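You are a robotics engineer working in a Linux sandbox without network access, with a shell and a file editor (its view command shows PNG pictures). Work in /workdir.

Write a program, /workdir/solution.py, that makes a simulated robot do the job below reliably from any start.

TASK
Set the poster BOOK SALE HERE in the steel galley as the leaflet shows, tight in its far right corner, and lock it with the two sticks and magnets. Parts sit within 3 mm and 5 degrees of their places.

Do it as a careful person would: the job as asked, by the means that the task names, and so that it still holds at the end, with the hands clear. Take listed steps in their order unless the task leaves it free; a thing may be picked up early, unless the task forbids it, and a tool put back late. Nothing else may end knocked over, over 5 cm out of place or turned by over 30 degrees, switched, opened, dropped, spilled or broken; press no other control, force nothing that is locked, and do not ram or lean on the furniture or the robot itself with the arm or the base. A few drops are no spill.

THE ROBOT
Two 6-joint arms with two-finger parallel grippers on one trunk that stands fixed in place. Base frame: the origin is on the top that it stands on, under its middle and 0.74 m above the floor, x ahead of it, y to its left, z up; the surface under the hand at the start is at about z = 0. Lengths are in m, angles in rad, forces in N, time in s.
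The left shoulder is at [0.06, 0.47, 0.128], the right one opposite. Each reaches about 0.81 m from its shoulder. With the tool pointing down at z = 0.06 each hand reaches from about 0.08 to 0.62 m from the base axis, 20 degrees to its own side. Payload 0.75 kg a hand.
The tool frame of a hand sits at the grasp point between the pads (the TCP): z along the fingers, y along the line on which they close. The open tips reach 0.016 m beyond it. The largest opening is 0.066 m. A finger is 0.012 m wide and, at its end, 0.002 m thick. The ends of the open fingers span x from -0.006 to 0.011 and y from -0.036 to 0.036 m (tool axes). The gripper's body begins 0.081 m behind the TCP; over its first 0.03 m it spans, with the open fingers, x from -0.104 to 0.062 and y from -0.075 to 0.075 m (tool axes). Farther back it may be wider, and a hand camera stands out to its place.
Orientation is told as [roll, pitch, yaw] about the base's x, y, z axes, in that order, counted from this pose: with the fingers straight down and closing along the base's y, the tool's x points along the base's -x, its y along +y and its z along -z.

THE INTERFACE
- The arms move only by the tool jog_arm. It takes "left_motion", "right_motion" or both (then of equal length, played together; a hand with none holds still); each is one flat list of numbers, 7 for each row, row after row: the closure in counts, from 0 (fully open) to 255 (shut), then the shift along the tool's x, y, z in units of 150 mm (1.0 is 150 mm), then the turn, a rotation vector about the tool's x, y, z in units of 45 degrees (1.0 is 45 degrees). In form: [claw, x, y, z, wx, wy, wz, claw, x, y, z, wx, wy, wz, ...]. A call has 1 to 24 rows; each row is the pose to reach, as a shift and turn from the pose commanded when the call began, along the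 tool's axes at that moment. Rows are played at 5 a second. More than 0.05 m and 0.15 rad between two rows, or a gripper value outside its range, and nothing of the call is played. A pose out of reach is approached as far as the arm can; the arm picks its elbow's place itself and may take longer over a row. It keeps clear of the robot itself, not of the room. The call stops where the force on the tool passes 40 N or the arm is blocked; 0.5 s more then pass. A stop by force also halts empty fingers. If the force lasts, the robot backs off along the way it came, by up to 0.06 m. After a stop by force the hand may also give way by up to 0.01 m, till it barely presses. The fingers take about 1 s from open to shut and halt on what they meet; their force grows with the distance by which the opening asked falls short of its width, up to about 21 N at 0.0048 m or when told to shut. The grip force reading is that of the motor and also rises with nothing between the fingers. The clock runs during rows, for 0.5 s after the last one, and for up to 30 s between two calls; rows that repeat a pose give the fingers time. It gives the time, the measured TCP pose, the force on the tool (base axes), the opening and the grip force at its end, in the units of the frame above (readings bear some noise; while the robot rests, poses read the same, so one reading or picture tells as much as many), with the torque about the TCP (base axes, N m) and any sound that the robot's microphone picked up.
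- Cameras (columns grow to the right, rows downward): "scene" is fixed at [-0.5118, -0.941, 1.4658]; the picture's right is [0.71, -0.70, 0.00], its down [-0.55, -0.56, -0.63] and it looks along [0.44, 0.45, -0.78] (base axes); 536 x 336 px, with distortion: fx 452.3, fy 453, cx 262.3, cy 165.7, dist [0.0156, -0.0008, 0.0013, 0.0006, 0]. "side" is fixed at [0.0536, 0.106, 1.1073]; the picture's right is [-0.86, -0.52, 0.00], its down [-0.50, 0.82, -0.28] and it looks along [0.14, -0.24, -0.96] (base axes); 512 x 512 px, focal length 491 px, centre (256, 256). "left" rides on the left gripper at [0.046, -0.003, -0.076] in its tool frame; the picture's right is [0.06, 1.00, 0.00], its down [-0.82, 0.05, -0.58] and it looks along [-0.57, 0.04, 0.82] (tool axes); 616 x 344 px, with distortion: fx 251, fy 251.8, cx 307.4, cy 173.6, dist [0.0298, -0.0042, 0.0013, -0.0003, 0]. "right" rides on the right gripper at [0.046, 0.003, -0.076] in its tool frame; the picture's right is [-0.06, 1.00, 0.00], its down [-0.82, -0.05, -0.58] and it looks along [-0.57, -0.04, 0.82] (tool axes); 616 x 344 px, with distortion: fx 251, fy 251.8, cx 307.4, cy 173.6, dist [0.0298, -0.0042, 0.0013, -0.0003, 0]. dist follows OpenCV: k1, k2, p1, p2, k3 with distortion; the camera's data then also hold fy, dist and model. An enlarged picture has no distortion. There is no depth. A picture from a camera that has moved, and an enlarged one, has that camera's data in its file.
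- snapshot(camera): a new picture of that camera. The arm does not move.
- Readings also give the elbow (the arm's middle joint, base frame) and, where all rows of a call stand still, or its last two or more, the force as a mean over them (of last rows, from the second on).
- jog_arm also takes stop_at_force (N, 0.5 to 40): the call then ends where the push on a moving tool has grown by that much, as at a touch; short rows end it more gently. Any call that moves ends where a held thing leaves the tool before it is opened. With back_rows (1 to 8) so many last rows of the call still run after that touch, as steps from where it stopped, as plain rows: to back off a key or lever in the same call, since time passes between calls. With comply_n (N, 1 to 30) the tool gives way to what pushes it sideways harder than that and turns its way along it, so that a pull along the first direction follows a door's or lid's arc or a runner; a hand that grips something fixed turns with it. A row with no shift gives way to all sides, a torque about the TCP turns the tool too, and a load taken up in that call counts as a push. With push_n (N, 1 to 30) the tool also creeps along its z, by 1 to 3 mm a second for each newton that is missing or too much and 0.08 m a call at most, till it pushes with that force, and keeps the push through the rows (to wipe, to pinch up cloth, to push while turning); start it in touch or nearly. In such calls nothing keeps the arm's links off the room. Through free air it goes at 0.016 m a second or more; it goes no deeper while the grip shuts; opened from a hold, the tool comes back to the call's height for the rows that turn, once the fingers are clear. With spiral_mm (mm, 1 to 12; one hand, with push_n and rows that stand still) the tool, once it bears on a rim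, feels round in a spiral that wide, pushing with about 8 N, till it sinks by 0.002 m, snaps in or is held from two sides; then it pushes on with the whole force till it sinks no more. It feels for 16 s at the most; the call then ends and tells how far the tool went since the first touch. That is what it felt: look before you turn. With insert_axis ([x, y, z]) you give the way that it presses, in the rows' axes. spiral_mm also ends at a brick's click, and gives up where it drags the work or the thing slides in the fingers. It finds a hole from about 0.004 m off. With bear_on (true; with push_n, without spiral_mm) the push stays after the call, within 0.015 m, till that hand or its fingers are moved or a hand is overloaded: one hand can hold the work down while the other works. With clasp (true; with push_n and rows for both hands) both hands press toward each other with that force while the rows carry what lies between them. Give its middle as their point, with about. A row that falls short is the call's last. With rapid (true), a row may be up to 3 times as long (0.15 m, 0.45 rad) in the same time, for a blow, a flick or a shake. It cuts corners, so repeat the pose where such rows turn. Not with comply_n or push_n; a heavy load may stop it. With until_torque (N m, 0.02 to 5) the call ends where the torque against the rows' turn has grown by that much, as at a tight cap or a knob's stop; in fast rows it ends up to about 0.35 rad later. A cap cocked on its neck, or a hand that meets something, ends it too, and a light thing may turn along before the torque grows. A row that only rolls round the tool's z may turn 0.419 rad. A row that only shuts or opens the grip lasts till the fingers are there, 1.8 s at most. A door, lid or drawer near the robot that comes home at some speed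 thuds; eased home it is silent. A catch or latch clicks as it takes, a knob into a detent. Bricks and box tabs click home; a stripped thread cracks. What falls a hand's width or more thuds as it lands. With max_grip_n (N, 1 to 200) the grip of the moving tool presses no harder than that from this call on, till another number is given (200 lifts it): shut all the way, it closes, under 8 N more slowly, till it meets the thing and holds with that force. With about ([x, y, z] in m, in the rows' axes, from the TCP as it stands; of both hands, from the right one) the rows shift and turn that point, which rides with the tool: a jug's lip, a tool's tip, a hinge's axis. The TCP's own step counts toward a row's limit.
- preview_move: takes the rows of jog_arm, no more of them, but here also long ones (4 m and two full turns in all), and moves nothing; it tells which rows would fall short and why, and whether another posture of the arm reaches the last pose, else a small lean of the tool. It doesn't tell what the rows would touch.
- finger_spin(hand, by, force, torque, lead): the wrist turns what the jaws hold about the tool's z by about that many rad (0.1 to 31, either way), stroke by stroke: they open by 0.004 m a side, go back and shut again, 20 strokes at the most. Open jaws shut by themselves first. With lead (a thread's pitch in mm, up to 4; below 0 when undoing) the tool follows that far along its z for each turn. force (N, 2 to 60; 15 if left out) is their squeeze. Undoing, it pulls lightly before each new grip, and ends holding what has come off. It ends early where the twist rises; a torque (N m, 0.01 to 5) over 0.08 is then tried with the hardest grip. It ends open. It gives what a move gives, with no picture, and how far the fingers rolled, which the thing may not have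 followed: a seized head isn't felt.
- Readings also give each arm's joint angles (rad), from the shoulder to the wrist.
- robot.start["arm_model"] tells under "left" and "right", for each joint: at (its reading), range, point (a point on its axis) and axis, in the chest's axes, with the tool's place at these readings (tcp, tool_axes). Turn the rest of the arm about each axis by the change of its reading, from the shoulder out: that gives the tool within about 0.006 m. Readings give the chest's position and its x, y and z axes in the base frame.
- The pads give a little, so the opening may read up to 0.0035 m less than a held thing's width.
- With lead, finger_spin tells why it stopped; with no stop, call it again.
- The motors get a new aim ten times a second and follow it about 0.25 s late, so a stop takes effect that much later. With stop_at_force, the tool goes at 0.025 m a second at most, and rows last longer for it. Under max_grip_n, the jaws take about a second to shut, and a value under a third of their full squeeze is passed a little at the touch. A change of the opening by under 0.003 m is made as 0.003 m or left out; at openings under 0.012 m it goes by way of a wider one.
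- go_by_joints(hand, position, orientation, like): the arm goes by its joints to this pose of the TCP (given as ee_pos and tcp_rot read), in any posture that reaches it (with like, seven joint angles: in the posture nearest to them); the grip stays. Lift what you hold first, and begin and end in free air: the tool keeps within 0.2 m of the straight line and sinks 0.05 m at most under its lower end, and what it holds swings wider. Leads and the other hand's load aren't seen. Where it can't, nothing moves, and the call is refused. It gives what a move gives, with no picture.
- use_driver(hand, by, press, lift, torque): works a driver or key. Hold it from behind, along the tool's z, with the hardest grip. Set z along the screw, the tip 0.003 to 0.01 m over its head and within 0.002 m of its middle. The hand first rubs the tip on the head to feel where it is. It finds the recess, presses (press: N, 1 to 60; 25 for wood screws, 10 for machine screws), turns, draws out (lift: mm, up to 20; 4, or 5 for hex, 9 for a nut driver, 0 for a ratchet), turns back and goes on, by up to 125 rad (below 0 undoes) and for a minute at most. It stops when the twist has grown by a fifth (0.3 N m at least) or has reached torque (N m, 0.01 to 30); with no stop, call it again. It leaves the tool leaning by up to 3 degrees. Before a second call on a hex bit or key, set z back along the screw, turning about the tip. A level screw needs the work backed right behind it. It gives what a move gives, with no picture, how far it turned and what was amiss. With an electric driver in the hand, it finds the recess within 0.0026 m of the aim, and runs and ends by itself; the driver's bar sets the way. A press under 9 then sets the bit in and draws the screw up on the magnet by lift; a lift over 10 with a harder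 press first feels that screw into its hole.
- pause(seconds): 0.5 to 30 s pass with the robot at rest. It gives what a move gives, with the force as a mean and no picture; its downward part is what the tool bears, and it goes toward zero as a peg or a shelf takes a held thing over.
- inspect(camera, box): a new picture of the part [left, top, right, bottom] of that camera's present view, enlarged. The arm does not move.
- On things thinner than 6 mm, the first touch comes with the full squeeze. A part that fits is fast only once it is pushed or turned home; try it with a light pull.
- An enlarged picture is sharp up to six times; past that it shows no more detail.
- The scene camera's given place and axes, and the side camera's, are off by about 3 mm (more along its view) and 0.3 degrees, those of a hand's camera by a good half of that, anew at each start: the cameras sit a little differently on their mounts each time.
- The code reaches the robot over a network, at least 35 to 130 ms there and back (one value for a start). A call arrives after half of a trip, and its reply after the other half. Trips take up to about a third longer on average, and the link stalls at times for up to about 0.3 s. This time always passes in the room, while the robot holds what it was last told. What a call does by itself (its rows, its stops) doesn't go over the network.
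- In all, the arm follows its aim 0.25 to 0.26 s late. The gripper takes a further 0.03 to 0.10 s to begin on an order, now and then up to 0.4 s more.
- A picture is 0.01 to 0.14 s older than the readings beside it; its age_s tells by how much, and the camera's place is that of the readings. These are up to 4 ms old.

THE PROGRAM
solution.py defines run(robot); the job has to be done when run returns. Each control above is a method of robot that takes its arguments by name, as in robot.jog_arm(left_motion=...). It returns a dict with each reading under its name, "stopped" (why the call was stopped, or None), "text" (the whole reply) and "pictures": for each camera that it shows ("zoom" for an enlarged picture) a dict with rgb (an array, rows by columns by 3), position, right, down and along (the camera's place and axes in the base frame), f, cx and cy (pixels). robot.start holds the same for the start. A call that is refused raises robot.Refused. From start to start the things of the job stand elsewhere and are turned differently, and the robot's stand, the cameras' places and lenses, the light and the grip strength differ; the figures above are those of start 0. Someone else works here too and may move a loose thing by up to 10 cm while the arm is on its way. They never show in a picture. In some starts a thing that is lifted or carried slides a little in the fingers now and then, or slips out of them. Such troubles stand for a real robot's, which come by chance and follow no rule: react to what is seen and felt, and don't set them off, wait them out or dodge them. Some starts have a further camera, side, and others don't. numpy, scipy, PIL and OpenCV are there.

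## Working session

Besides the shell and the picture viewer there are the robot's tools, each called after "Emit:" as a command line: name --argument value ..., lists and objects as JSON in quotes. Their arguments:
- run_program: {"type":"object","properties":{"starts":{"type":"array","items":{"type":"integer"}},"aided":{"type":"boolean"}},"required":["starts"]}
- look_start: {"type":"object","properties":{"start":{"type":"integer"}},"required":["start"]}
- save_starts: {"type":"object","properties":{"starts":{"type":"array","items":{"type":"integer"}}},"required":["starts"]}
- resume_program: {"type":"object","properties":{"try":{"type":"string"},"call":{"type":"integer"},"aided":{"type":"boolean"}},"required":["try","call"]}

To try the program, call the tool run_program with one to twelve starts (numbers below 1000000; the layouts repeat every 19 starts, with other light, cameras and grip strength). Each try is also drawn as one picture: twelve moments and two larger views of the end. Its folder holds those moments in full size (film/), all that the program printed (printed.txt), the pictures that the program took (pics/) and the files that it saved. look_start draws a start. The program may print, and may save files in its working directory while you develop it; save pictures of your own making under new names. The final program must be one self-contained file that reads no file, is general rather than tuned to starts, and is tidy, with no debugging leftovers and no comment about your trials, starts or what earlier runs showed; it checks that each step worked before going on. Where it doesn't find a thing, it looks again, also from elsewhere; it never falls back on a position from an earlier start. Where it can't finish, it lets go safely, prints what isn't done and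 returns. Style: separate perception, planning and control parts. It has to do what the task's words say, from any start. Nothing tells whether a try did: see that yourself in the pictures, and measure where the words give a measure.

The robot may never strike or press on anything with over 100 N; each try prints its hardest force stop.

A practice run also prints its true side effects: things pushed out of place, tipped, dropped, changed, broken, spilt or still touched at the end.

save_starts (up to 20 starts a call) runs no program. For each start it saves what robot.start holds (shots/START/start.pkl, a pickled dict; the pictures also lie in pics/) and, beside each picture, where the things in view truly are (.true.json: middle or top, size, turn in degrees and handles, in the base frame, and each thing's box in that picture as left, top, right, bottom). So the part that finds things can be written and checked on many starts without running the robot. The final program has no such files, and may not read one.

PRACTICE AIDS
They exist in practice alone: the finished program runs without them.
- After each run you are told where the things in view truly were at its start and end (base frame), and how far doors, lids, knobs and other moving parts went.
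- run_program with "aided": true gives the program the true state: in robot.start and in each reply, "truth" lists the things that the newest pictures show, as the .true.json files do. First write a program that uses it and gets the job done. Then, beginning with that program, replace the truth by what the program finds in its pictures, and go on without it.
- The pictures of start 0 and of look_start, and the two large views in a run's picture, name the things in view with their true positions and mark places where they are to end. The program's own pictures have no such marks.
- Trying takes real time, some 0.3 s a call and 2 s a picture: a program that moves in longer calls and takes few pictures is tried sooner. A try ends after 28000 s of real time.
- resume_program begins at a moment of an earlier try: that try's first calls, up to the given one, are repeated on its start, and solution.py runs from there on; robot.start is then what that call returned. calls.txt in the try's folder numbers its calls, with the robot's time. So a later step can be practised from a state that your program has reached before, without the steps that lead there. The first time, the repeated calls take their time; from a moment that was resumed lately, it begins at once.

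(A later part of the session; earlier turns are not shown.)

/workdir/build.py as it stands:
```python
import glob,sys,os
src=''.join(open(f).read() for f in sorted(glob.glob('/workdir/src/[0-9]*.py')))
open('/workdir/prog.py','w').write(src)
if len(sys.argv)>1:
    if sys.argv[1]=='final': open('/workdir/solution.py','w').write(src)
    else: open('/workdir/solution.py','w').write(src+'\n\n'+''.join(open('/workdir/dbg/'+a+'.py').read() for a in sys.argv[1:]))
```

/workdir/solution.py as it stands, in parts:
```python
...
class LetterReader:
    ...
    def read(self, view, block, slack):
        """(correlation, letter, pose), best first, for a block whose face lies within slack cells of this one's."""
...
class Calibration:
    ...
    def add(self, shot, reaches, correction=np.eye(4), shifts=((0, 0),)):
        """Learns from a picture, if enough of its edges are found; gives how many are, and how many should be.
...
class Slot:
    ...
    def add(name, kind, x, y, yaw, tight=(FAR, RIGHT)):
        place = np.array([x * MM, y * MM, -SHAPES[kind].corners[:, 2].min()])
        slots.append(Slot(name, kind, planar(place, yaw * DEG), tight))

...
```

```bash
cd /workdir && cat src/7_control.py src/8_job.py
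```

```text
# ======================================================================================
# Control
# ======================================================================================

class Interrupted(Exception):
    """A move was stopped, or cannot be made."""


def closure(gap):
    return int(round(255 * np.clip(1 - gap / FULL_GAP, 0, 1)))


class JointLag:
    """How far each soft joint rests from its command: it sags, and friction holds it back. Learns as the arm moves."""

    STIFFNESS = np.array([140, 115, 190, 40, 70, 19])  # N m per rad

    def __init__(self):
        # Per joint, in mrad: sag per m of gravity's lever, friction, friction per m of that lever, a constant.
        self.weights = np.array([[0, 3.2, 0, 0], [34.8, 7, 19.5, 0], [16.3, 0, 22, 0], [120, 2.8, 0, 0],
                                 [60, 4.5, 0, 0], [0, 4, 0, 0]]) * 1e-3
        doubt = np.array([[0, 1, 0, 0.5], [4, 2, 4, 2], [3, 2, 4, 2], [60, 1, 30, 1], [60, 1, 30, 1], [0, 1, 0, 1]])
        self.covs = np.array([np.diag((row * 1e-3) ** 2) for row in doubt])

    @staticmethod
    def _terms(model, q, directions):
        T, axes, points = model.chain(q)
        levers = np.array([(np.cross(mass - points, -EZ) * axes).sum(1) for mass in (points[2], points[4], T[:3, 3])])
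        levers[0, 2:] = 0
        lever = np.array([0.3, 1, 0.3]) @ levers
        return np.c_[lever, -directions, -directions * np.abs(lever), np.ones(6)]

    def command(self, model, q, directions, force):
        """The pose to command for the joints to come to q in these directions, pushing with that force."""
        lag = (self._terms(model, q, directions) * self.weights).sum(1)
        torques = model.jacobian(q, apply(model.pose(q), FINGERTIP))[:3].T @ force
        return model.pose(q - lag + torques / self.STIFFNESS)

    def learn(self, model, q, directions, miss):
        terms = self._terms(model, q, directions)
        for j in np.flatnonzero((np.abs(directions) == 1) & (np.abs(miss) < 0.02)):
            cov = self.covs[j] + np.diag([0, 1e-8, 1e-8, 2e-8])
            gain = cov @ terms[j] / (terms[j] @ cov @ terms[j] + 0.002 ** 2)
            self.weights[j] += gain * miss[j]
            self.covs[j] = cov - np.outer(gain, terms[j] @ cov)


class Arm:
    """Moves one arm to true poses and takes pictures with its camera."""

    ROW_SHIFT, ROW_TURN, ROWS_PER_CALL = 0.048, 0.145, 24

    def __init__(self, robot, hand):
        self.robot, self.hand = robot, hand
        self.model, self.lag = ArmModel(hand, robot.start), JointLag()
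        self._read(robot.start)
        camera = camera_pose(robot.start["pictures"][hand])
        self.model.read_mount = self.model.mount = inv(self.model.pose(self.q)) @ camera
        self.claw = 0
        self._lose_command()

    @property
    def pose(self):
        return self.model.true_pose(self.q)

    def _read(self, reply):
        R = Rotation.from_euler("xyz", reply[f"{self.hand}_tcp_rot"]).as_matrix() @ TOOL_DOWN
        q = self.model.solve(frame(R, reply[f"{self.hand}_ee_pos"]))
        self.q = np.array(reply[f"{self.hand}_joint angles"])[ArmModel.JOINTS] if q is None else q
        self.gap = reply[f"{self.hand}_finger_gap"]

    def _lose_command(self):
        """At first and after a stop, the commanded pose is only known to be near the measured one."""
        self.command, self.knows_command = self.model.pose(self.q), False

    def shoot(self):
        picture = self.robot.snapshot(camera=self.hand)["pictures"][self.hand]
        q = self.model.solve(camera_pose(picture) @ inv(self.model.read_mount))
        self.q = self.q if q is None else q
        return Shot(picture, self.model, self.q, self.gap)

    def _motion(self, commands, claws):
        steps = [inv(self.command) @ T for T in commands]
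        rows = [[claw, *step[:3, 3] / 0.15, *logm(step[:3, :3]) / (45 * DEG)] for claw, step in zip(claws, steps)]
        return {f"{self.hand}_motion": np.ravel(rows).round(6).tolist()}

    def _play(self, commands):
        """Plays commanded poses as rows, with more rows between them where they lie too far apart."""
        poses = [self.command]
        for T in commands:
            last, d = poses[-1], offset(T, poses[-1])
            count = int(max(norm(d[:3]) / self.ROW_SHIFT, norm(d[3:]) / self.ROW_TURN)) + 1
            poses += [moved(last, d * (i + 1) / count) for i in range(count)]
        for batch in np.array_split(poses[1:], -(-(len(poses) - 1) // self.ROWS_PER_CALL)):
            try:
                reply = self.robot.jog_arm(**self._motion(batch, [self.claw] * len(batch)))
            except self.robot.Refused as refusal:
                raise Interrupted(str(refusal)) from refusal
            self._read(reply)
            self.command = frame(orthonormal(batch[-1][:3, :3]), batch[-1][:3, 3])
            if reply["stopped"] or "out of reach" in reply["text"]:
                self._lose_command()
                raise Interrupted(reply["stopped"] or "a move fell short")

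    def can_descend(self, T, hover, gap):
        """Whether the robot would let the hand come down from hover to T, with a little room to spare."""
        spare = 3 * MM * unit((self.model.shoulder - T[:3, 3]) * [1, 1, 0])
        angles = [self.model.readings_for(shifted(pose, spare)) for pose in (hover, T)]
        if any(q is None for q in angles):
            return False
        way = [*np.linspace(self.q, angles[0], 7)[1:], angles[1]]
        commands = [self.lag.command(self.model, q, np.zeros(6), np.zeros(3)) for q in way]
        try:
            reply = self.robot.preview_move(**self._motion(commands, [0] * 6 + [closure(gap)]))
        except self.robot.Refused:
            return True
        return not {"6", "7"} & set(re.findall(r"\d+", reply["text"].split("(")[0]))

    def take_command(self):
        """Makes the commanded pose known: rises into free air, then goes there by the joints."""
        if self.knows_command:
            return
        rise = 0.075 - self.pose[2, 3]
        if rise > 5 * MM:
            try:
                self._play([shifted(self.command, (rise + 10 * MM) * EZ)])
            except Interrupted:
                pass
        target = self.lag.command(self.model, self.q, np.zeros(6), np.zeros(3))
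        angles = Rotation.from_matrix(target[:3, :3] @ TOOL_DOWN).as_euler("xyz")
        try:
            reply = self.robot.go_by_joints(hand=self.hand, position=target[:3, 3].tolist(),
                                            orientation=angles.tolist(), like=np.insert(self.q, 2, 0).tolist())
        except self.robot.Refused as refusal:
            raise Interrupted(str(refusal)) from refusal
        self._read(reply)
        if reply["stopped"]:
            self._lose_command()
            raise Interrupted(reply["stopped"])
        self.command, self.knows_command = target, True

    def grip(self, gap):
        self.claw = closure(gap)
        self._play([self.command])

    def follow(self, poses, gap=None, force=None, pace=0.042):
        """Moves along straight lines through the poses, pace a row; with a force, it ends in touch and presses."""
        if gap is not None:
            self.claw = closure(gap)
        model, none = self.model, np.zeros(3)
        way = [self.pose]
        for T in poses:
            last, d = way[-1], offset(T, way[-1])
            count = int(np.ceil(max(norm(d[:3]) / pace, norm(d[3:]) / 0.14) - 0.02))
            way += [moved(last, d * (i + 1) / count) for i in range(count)]
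        if len(way) > 1 and norm(offset(way[-1], way[-2]) * [1, 1, 1, 0.3, 0.3, 0.3]) > 12 * MM:
            way.insert(-1, moved(way[-2], 0.75 * offset(way[-1], way[-2])))
        angles = [self.q] + [model.readings_for(T) for T in way[1:]]
        if any(q is None for q in angles):
            raise Interrupted("out of reach")
        commands, directions = [self.command], np.zeros(6)
        for before, q in zip(angles, angles[1:]):
            directions = np.clip((q - before) / 0.002, -1, 1)
            preload = self.lag.command(model, before, directions, none)
            if norm(offset(preload, commands[-1])[:3]) > 5 * MM:
                commands.append(preload)
            commands.append(self.lag.command(model, q, directions, none))
        commands.append(self.lag.command(model, angles[-1], directions, none if force is None else force))
        if force is not None:
            commands.append(commands[-1])
        commands.append(self.lag.command(model, angles[-1], np.zeros(6), none))
        self._play(commands[1:])
        if force is None and self.knows_command and norm(self.miss(way[-1])) < 6 * MM:
            self.lag.learn(model, self.q, directions, self.q - angles[-1])

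    def wipe(self, stroke):
        """Sinks onto what lies just under the fingertips, draws it along with a light pressure, and rises."""
        way = [shifted(self.command, share * stroke) for share in np.linspace(-1, 1, 20).clip(0)]
        try:
            self._read(self.robot.jog_arm(**self._motion(way, [self.claw] * len(way)), push_n=2))
        except self.robot.Refused as refusal:
            raise Interrupted(str(refusal)) from refusal
        self._lose_command()
        self.take_command()

    def miss(self, T):
        """How far the fingertips are from where they would be at T."""
        return apply(self.pose, FINGERTIP) - apply(T, FINGERTIP)

    def reach(self, T, tolerance, gap=None):
        """Goes straight to a pose and corrects till the fingertips are within the tolerance, or nearly."""
        for attempt in range(4):
            self.follow([T], gap)
            miss = norm(self.miss(T))
            if (miss < tolerance and norm(offset(T, self.pose)[3:]) < DEG) or (attempt and miss > 6 * MM):
                break
        if miss > tolerance + 3 * MM:
            raise Interrupted("something is in the hand's way")

    def descend(self, T, hover, gap=None):
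        """Comes down from above, lining up first where the fingers are still clear of everything."""
        self.reach(moved(T, 0.5 * offset(hover, T)), 2.5 * MM, gap)
        self.reach(T, 1.5 * MM)


# ======================================================================================
# The job
# ======================================================================================

class Stuck(Exception):
    """The job cannot be finished."""


class Job:
    """Looks, does the first step of the leaflet that is not yet right, and looks again."""

    TIGHT, STILL_TIGHT, NEAR, ALLOWED = np.array([1.2, 1.9, 2.1, 2.6]) * MM

    def __init__(self, robot):
        self.arms = [Arm(robot, "right"), Arm(robot, "left")]
        self.scene = Scene()
        self.planner = Planner(self.scene, self.arms)
        self.slots = leaflet_steps()
        self.done = set()
        self.tries = Counter()
        self.carrying = None  # the transfer under way
        self.load = None  # the held part, in the tool frame
        self.looked_from = None  # the hand and the pose of the latest look, while nothing has moved since
        self.approaches = 0
        self.surveyed = False
        self.reached = 0  # how many of the slots have been right so far
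        self.looks = []  # the poses of the inspections since the hands last touched anything
        self.rounds = 0  # how often the finished work has been gone over since then

    # ---- moving about and looking

    def travel(self, arm, goal, gap=None):
        self.looked_from = None
        arm.take_command()
        if norm(offset(goal, arm.pose) * [1, 1, 0.5, 0.1, 0.1, 0.1]) > 0.08:
            arm.model.local_fix = np.eye(4)
        route = self.planner.route(arm, goal, self.load)
        if route is None:
            raise Interrupted("no route")
        if route[0][2, 3] > arm.pose[2, 3] + 10 * MM:
            arm.follow(route[:1])
        arm.follow(route[1:], gap)

    def park(self, arm):
        home = tool_pose(arm.model.shoulder + [0.2, 0, 0.06], 0, 0)
        if norm(offset(home, arm.pose)[:3]) > 0.04:
            self.travel(arm, home, FULL_GAP)

    def go(self, arm, goal):
        """Brings one hand to a pose, with the other out of its way."""
        self.park(self.arms[1 - self.arms.index(arm)])
        self.travel(arm, goal, None if self.load else FULL_GAP)

    def look(self, arm):
        arm.model.local_fix = np.eye(4)
        view = arm.shoot().view()
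        expected = view.T
        if self.load:
            self.scene.measure_load(view, arm.pose, self.load)
        emptied = [slot for slot in self.slots if slot in self.done and slot not in self.filled()]
        self.scene.observe(view, [Body(slot.kind, self.scene.galley.T @ slot.T) for slot in emptied])
        arm.model.local_fix = view.T @ inv(expected)
        self.looked_from = arm

    def visit(self, arm, viewpoints):
        """Goes to each (point, height, yaw, lean) in turn that the hand can reach."""
        for point, height, yaw, lean in viewpoints:
            pose = self.planner.viewpoint(arm, point, height, yaw * DEG, lean * DEG)
            if pose is not None:
                self.go(arm, pose)
                yield arm

    @staticmethod
    def sweep(arm, x, facing, height):
        side = arm.model.side
        return [(np.array([x, side * y]), height, facing * side, -10) for y in np.arange(0.56, -0.05, -0.075)]

    def survey(self):
        """Finds the galley, learns the arms' errors on it, and finds the parts."""
        for height in (0.235, 0.2, 0.27):
            surveys = [self.photograph(arm, height) for arm in self.arms]
            if all(surveys) and calibrate(self.scene, surveys):
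                break
            self.scene.galley = None
            for arm in self.arms:
                arm.model.errors = np.zeros(12)
        else:
            raise Stuck("the galley is not to be found")
        shots = [shot for shots in surveys for shot in shots]
        self.scene.find_leaflet(shot.view() for shot in shots)
        for shot in shots:
            self.scene.observe(shot.view())
        self.scene.lost.clear()
        self.surveyed = True

    def photograph(self, arm, height):
        """Pictures of a hand's half of the table and of the galley from all sides; none if no galley shows."""
        shots, side = [], arm.model.side
        for x in (0.3, 0.42, 0.18):
            shots += [arm.shoot() for _ in self.visit(arm, self.sweep(arm, x, -90, height))][::-1]
            arm.model.gains = colour_gains(shot.picture for shot in shots)
            galley, quality = find_galley(shot.view() for shot in shots)
            if quality > 0.2:
                break
        else:
            return []
        middle = apply(galley, [-DEPTH * MM / 2, WIDTH * MM / 2, 0])
        around = [(middle, 0.13, -90 * side, 5), (middle + 0.05 * EX, 0.08, -80 * side, 30),
                  (middle + 0.06 * EX, 0.09, 0, 25), (middle, 0.15, 0, -10), (middle, 0.11, 90 * side, -20)]
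        shots[3:3] = [arm.shoot() for _ in self.visit(arm, around)]
        tips = [(View(shot.picture, arm.model, shot.gap), shot.gap) for shot in shots[:10]]
        arm.model.mount = shifted(arm.model.mount, measure_mount(tips))
        return shots

    def search_near(self, part):
        """Looks all round the place from which a part has gone."""
        for arm in sorted(self.arms, key=lambda arm: norm(arm.model.shoulder - part.centre))[:1]:
            ways = [(0, 0, 0.12), (0, 0, 0.2), (-0.08, 0, 0.17), (0, 0.09, 0.17), (0.08, 0, 0.17), (0, -0.09, 0.17)]
            facing = -60 * arm.model.side
            for _ in self.visit(arm, [(part.centre + [dx, dy, 0], height, facing * (i % 2), -5)
                                      for i, (dx, dy, height) in enumerate(ways)]):
                self.look(arm)
                if part not in self.scene.lost:
                    return
        self.scene.lost.remove(part)

    def search_everywhere(self, kind):
        """Goes over the table again, lower and from elsewhere, till a loose part of that kind shows."""
        self.scene.wanted = kind
        for x, facing in ((0.18, -90), (0.42, -90), (0.3, 90), (0.5, 0), (0.3, 0), (0.12, 0)):
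            for arm in self.arms:
                for _ in self.visit(arm, self.sweep(arm, x, facing, 0.15)):
                    self.look(arm)
                    if self.loose(kind):
                        self.scene.wanted = None
                        return
        raise Stuck(f"no {kind} is to be found")

    # ---- what is to be done next

    def filled(self):
        return occupants(self.scene, self.slots[:self.reached + 1])

    def loose(self, kind):
        placed = self.filled().values()
        return [part for part in self.scene.parts if part.kind == kind and part not in placed]

    def next_plan(self):
        """The first slot that is not known to be right and a plan for it; no slot when all are."""
        for number, slot in enumerate(self.slots):
            if number > self.reached:
                self.reached = number
                if slot.kind == "magnet":
                    self.scene.doubt_everything()
                    return self.next_plan()
            filled = self.filled()
            part, looks = filled.get(slot), self.tries[slot, "look"]
            fault = "missing" if part is None else self.fault(slot, part)
            unsure = part and np.trace(part.cov[:2, :2]) > (1.8 * MM) ** 2
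            if looks < 3 and (slot in self.done if fault else unsure):
                return slot, self.planner.inspection(apply(self.scene.galley.T, slot.T[:3, 3]), self.looks)
            if fault:
                self.done.discard(slot)
                return slot, self.remedy(slot, filled, fault)
            if unsure:
                part.cov = spread(1, 0.5, 1, 1)
            self.tries[slot, "look"] = 0
            self.done.add(slot)
        if self.rounds < 2:
            self.rounds += 1
            self.scene.doubt_everything()
            return self.next_plan()
        return None, None

    def fault(self, slot, part):
        """What is amiss with the part in the slot, if anything."""
        pushes = self.tries[slot, "push"]
        limit = self.STILL_TIGHT if slot in self.done else self.TIGHT
        if pushes >= 4 or self.tries[slot, "act"] >= 8:
            limit = self.ALLOWED
        if max(looseness(self.scene, slot, part, direction) for direction in slot.tight) > limit:
            return "loose" if pushes < 7 else "astray"
        near = max(limit, self.NEAR + 0.2 * MM * (slot in self.done))
        return "astray" if len(slot.tight) == 1 and norm(misfit(self.scene, slot, part)[:2]) > near else None

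    def remedy(self, slot, filled, fault):
        if fault == "loose":
            direction = max(slot.tight, key=lambda direction: looseness(self.scene, slot, filled[slot], direction))
            return self.planner.push(slot, direction, filled)
        if fault == "astray":
            return self.planner.transfer([filled[slot]], slot)
        in_the_way = intruders(self.scene, slot, filled)
        if len(in_the_way) == 1 and in_the_way[0].kind == slot.kind:
            return self.planner.transfer(in_the_way, slot)
        if in_the_way:
            return min(filter(None, map(self.planner.set_aside, in_the_way)), key=lambda plan: plan.cost, default=None)
        if not self.loose(slot.kind):
            self.search_everywhere(slot.kind)
        return self.planner.transfer(self.loose(slot.kind), slot)

    # ---- doing it

    def pick(self, plan):
        try:
            plan.arm.descend(plan.part.T @ plan.grasp.T, plan.hover, plan.gap)
            self.take_hold(plan)
        except Interrupted:
            self.tries[plan.part, "miss"] += 1
            if self.tries[plan.part, "miss"] > 1 or not self.scene.in_galley(plan.part.centre):
                self.scene.lose(plan.part)  # it may not be where or what it was thought to be
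            raise
        self.scene.parts.remove(plan.part)
        if plan.part.kind == "magnet" and self.scene.in_galley(plan.part.centre):
            plan.arm.follow([shifted(plan.arm.pose, 16 * MM * EZ)], pace=1.5 * MM)  # eased off the steel
        plan.arm.follow([plan.hover])

    def take_hold(self, plan):
        arm = plan.arm
        arm.grip(0)
        if not -5 * MM < arm.gap - plan.grasp.width < 3 * MM:
            arm.grip(plan.gap)
            raise Interrupted("the grasp missed")
        miss = arm.miss(plan.part.T @ plan.grasp.T) @ arm.pose[:3, :3]
        self.load = Body(plan.part.kind, shifted(inv(plan.grasp.T), -miss * [1, 0, 1]))
        self.carrying = plan

    def hand_over(self):
        """Passes a lying bar to the other hand, which holds it by the faces that are to be its sides."""
        giver, load = self.carrying.arm, self.load
        self.look(giver)
        offer, plan = self.planner.handover(giver, load)
        self.go(giver, offer)
        self.check_load()
        taker, bar = plan.arm, plan.part
        self.travel(taker, plan.hover @ frame(p=-1.5 * HOVER * EZ), FULL_GAP)
        taker.reach(plan.hover, 3 * MM)
        seen = Body(bar.kind, bar.T, spread(4, 4, 2, 2))
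        fit_alone(taker.shoot().view(), seen, [], 8)
        if seen.score > 0.6:
            bar.T = seen.T
        taker.descend(bar.T @ plan.grasp.T, plan.hover, plan.gap)
        self.take_hold(plan)
        giver.grip(plan.gap)
        giver.follow([giver.pose @ frame(p=-2 * HOVER * EZ)])
        bar.T = planar(bar.centre, 0)
        plan.setbacks = 9  # it goes to a free spot

    def deliver(self):
        """Carries the held part over its place, looks at both, and sets it down."""
        plan, load, arm = self.carrying, self.load, self.carrying.arm
        for attempt in range(4):
            landing = self.planner.landing_of(arm, load, plan)
            if attempt and norm(offset(landing.hover, arm.pose) * [1, 1, 0.5, 0.1, 0.1, 0.1]) < 15 * MM:
                break
            self.go(arm, landing.hover)
            self.check_load()
            grasped = load.T
            self.look(arm)
            if plan.is_nudge and norm(offset(load.T, grasped) * [1, 1, 1, 0.05, 0.05, 0.05]) < 5 * MM:
                load.T = grasped  # the arm errs alike in lifting and in setting down on the same spot
        plan.setbacks += 1
        arm.descend(landing.low, landing.hover)
        self.check_load()
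        way = [shifted(landing.home, height * MM * EZ) for height in (2.5, -2)]
        if load.kind == "magnet":
            arm.follow([way.pop(0)], force=landing.slide, pace=6 * MM)  # home before the steel takes hold of it
        try:
            arm.follow(way, force=landing.slide - EZ, pace=6 * MM)
        except Interrupted:
            if load.kind != "magnet" or norm(arm.miss(way[-1])) > 6 * MM:  # else it has snapped onto the steel
                raise
        self.let_go(landing.rest, landing.gap)
        self.withdraw(arm)

    def check_load(self):
        if self.carrying.arm.gap < self.carrying.grasp.width - 5.5 * MM:
            raise Interrupted("the part has slipped out")

    def let_go(self, T, gap):
        part, arm = self.carrying.part, self.carrying.arm
        part.T, part.cov = T, spread(2, 0.5, 1, 2)
        part.T = part.squared()
        self.scene.parts.append(part)
        self.scene.disturb(part.corners())
        self.carrying = self.load = None
        arm.grip(gap)

    def push(self, slot, plan):
        arm = plan.arm
        arm.descend(plan.start, plan.hover, plan.gap)
        force = min(1 + self.tries[slot, "push"], 4)
        arm.follow([shifted(plan.end, 1.5 * MM * plan.direction)], force=force * plan.direction, pace=7 * MM)
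        for each, part in plan.parts.items():
            along = self.scene.galley.T[:3, :3] @ misfit(self.scene, each, part)[:3] @ plan.direction
            part.T, part.cov = shifted(part.T, -along * plan.direction), spread(2, 0.5, 1, 3)
        self.scene.disturb(np.vstack([part.corners() for part in plan.parts.values()]))
        self.withdraw(arm, -6 * MM * plan.direction)

    def drag(self, plan):
        plan.arm.descend(plan.start, plan.hover, plan.gap)
        plan.arm.wipe(plan.stroke)
        plan.bar.T = shifted(plan.bar.T, plan.stroke)
        self.scene.lose(plan.bar)
        plan.arm.grip(FULL_GAP)
        self.look(plan.arm)

    def withdraw(self, arm, back=np.zeros(3)):
        """Lifts the hand off the work, opens it and looks at the result."""
        clear = shifted(arm.pose, back)
        arm.follow([clear, shifted(clear, 25 * MM * EZ), shifted(clear, HOVER * EZ)])
        arm.take_command()
        arm.grip(FULL_GAP)
        self.look(arm)

    def step(self):
        """Does one thing toward the goal; tells whether the goal is reached."""
        if not self.surveyed:
            self.survey()
        elif self.load and self.load.shape.is_bar and self.carrying.part.is_tumbled:
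            self.hand_over()
        elif self.load:
            self.deliver()
        elif self.scene.lost:
            self.search_near(self.scene.lost[0])
        else:
            slot, plan = self.next_plan()
            if slot is None:
                return True
            if self.tries[slot, "all"] > 30:
                raise Stuck(f"no way was found to set {slot.name}")
            if plan is None:
                self.reconsider(slot)
            else:
                self.carry_out(slot, plan)
        return False

    def reconsider(self, slot):
        """Where no plan is found, forgets the parts in question, so that they are looked for anew."""
        self.tries[slot, "all"] += 7
        filled = self.filled()
        for part in [filled[slot]] if slot in filled else intruders(self.scene, slot, filled) or self.loose(slot.kind):
            self.scene.lose(part)

    def carry_out(self, slot, plan):
        """Goes above the work and looks; acts only on a plan that was made from such a look."""
        near = norm(offset(plan.hover, plan.arm.pose) * [1, 1, 0.5, 0.1, 0.1, 0.1]) < 25 * MM
        try:
            if type(plan) is Look:
                self.tries[slot, "look"] += 1
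                self.looks.append(plan.hover)
            elif near and self.looked_from is plan.arm:
                self.act(slot, plan)
                return
            else:
                self.approaches += 1
                self.tries[slot, "all"] += self.approaches > 4
            self.go(plan.arm, plan.hover)
            self.look(plan.arm)
        except Interrupted:
            self.planner.failures.append(plan.hover)
            raise

    def act(self, slot, plan):
        self.approaches, self.looked_from, self.looks, self.rounds = 0, None, [], 0
        self.tries.update([(slot, "all"), (slot, "act")])
        self.tries[slot, "push"] = self.tries[slot, "push"] + 1 if isinstance(plan, Push) else 0
        self.tries[slot, "look"] = 0
        if isinstance(plan, Push):
            self.push(slot, plan)
        elif isinstance(plan, Drag):
            self.drag(plan)
        else:
            self.done -= {each for each, part in self.filled().items() if part is plan.part}
            self.pick(plan)

    def recover(self):
        """After a setback: brings the hands up, and finds out what they hold and what has changed."""
        for arm in self.arms:
            low = arm.pose[2, 3] < 0.06
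            if low:
                self.scene.disturb(apply(arm.pose, FINGERTIP)[None])
            if not arm.knows_command:
                arm.take_command()
            elif low:
                arm.follow([shifted(arm.pose, HOVER * EZ)])
            holder = self.carrying and self.carrying.arm is arm
            if holder and arm.gap < self.carrying.grasp.width - 5.5 * MM:
                self.carrying.part.T = arm.pose @ self.load.T
                self.scene.lose(self.carrying.part)
                self.carrying = self.load = None
            elif holder or not (low and self.surveyed):
                continue
            arm.grip(FULL_GAP)
            self.look(arm)

    def work(self):
        setbacks, shaken = 0, True
        for _ in range(600):
            try:
                if shaken:
                    self.recover()
                shaken = False
                if self.step():
                    return
            except (Interrupted, np.linalg.LinAlgError) as reason:
                print("Setback:", reason)
                setbacks, shaken = setbacks + 1, True
                if setbacks > 40:
                    break
        raise Stuck("too many tries")

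    def retire(self):
        """Sets down what is still held, on a free spot, and draws the hands back."""
        for _ in range(4):
            try:
                self.recover()
                if self.load:
                    self.carrying.setbacks = 9
                    self.deliver()
                for arm in self.arms:
                    self.park(arm)
                return
            except Interrupted as reason:
                print("Setback:", reason)


def run(robot):
    job = Job(robot)
    try:
        job.work()
        print("The poster is set and locked.")
    except Stuck as reason:
        print(f"Stopped: {reason}. Not done:", ", ".join(slot.name for slot in job.slots if slot not in job.done))
    job.retire()
```

```bash
cd /workdir && python build.py final && awk 'length>120' solution.py; python -c "import solution; print('ok')"; python -m pyflakes solution.py 2>&1 | head; grep -n "open(\|pickle\|imwrite\|truth\|print(" solution.py; sed -n 1,60p solution.py; wc solution.py; cp solution.py old/solution_final_ctx13a.py
```

```text
ok
python3.13: No module named pyflakes
2458:                print("Setback:", reason)
2476:                print("Setback:", reason)
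2483:        print("The poster is set and locked.")
2485:        print(f"Stopped: {reason}. Not done:", ", ".join(slot.name for slot in job.slots if slot not in job.done))
"""Sets the poster BOOK SALE HERE in the galley and locks it with the sticks and magnets.

Perception fits models of the galley and the parts to the hand cameras' pictures. Planning picks
grasps, routes and pushes. Control drives the soft arms. The job ties them together: it looks, does
the first step of the leaflet that is not yet right, and looks again.

Poses are 4 x 4 matrices in the base frame; lengths are in m, tables of sizes in mm.
"""
import heapq
import itertools
import re
from collections import Counter
from dataclasses import dataclass
from types import SimpleNamespace

import cv2
import numpy as np
from scipy.linalg import block_diag
from scipy.spatial.transform import Rotation

cv2.setNumThreads(1)

# ======================================================================================
# Geometry
# ======================================================================================

MM = 1e-3
DEG = np.pi / 180
EX, EY, EZ = np.eye(3)
TOOL_DOWN = np.diag([-1.0, 1.0, -1.0])
norm = np.linalg.norm


def expm(w):
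    return cv2.Rodrigues(np.asarray(w, float))[0]


def logm(R):
    return Rotation.from_matrix(R).as_rotvec()


def unit(v):
    return v / np.maximum(norm(v, axis=-1, keepdims=True), 1e-12)


def orthonormal(R):
    u, _, v = np.linalg.svd(R)
    return u @ v


def frame(R=np.eye(3), p=(0, 0, 0)):
    T = np.eye(4)
    T[:3, :3], T[:3, 3] = R, p
    return T


def planar(p, yaw):
    return frame(expm(yaw * EZ), p)


  2486  15356 124345 solution.py
```

```bash
cd /workdir && python - <<'E'
import ast,re,collections
s=open('solution.py').read()
t=ast.parse(s)
names=set()
for n in ast.walk(t):
    if isinstance(n,(ast.FunctionDef,ast.ClassDef)): names.add(n.name)
    if isinstance(n,ast.Name) and isinstance(n.ctx,ast.Store): names.add(n.id)
    if isinstance(n,ast.Attribute) and isinstance(n.ctx,ast.Store): names.add(n.attr)
    if isinstance(n,ast.alias): names.add(n.asname or n.name)
    if isinstance(n,ast.arg): names.add(n.arg)
w=collections.Counter(re.findall(r'[A-Za-z_]\w*',s))
print([n for n in names if w[n]<2])
E
grep -n -i "start\b\|trial\|run \|debug\|todo" solution.py | grep -v "plan.start\|robot.start" | cut -c1-160
```

```text
[]
114:    def __init__(self, hand, start):
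115:        model = start["arm_model"][hand]
116:        chest = frame(orthonormal(np.transpose(start["chest axes"])), start["chest position"])
243:    """Filled rings as a square picture of 2 half + 1 cells; rows run along y."""
300:        run = np.r_[0, np.cumsum(norm(np.diff(ring, axis=0), axis=1))]
837:    run = np.arange(-half - within, half + within, MM)
1243:        run = np.arange(-0.47, 0.47, 0.01)
1664:            trial = shifted(place, -standoff * blocked)
1665:            more = self.finger_room(trial @ grasp.T, gap, obstacles)
1667:                rest, room = trial, more
1705:        start = end - (travel.max() + 7 * MM) * forward
1715:            hover = shifted(pose(start, lean), HOVER * EZ)
1721:            first, final = pose(start, lean), pose(end + MM * snug, lean)
1739:            start = tool_pose(tip, np.arctan2(side * away[1], side * away[0]), lean * DEG)
1740:            hover = shifted(start, HOVER * EZ)
1742:            for T in (start, shifted(start, stroke)):
1744:            plans.append(Drag(arm, cost, hover, bar, start, stroke, gap))
1835:    start: np.ndarray
1843:    start: np.ndarray
```

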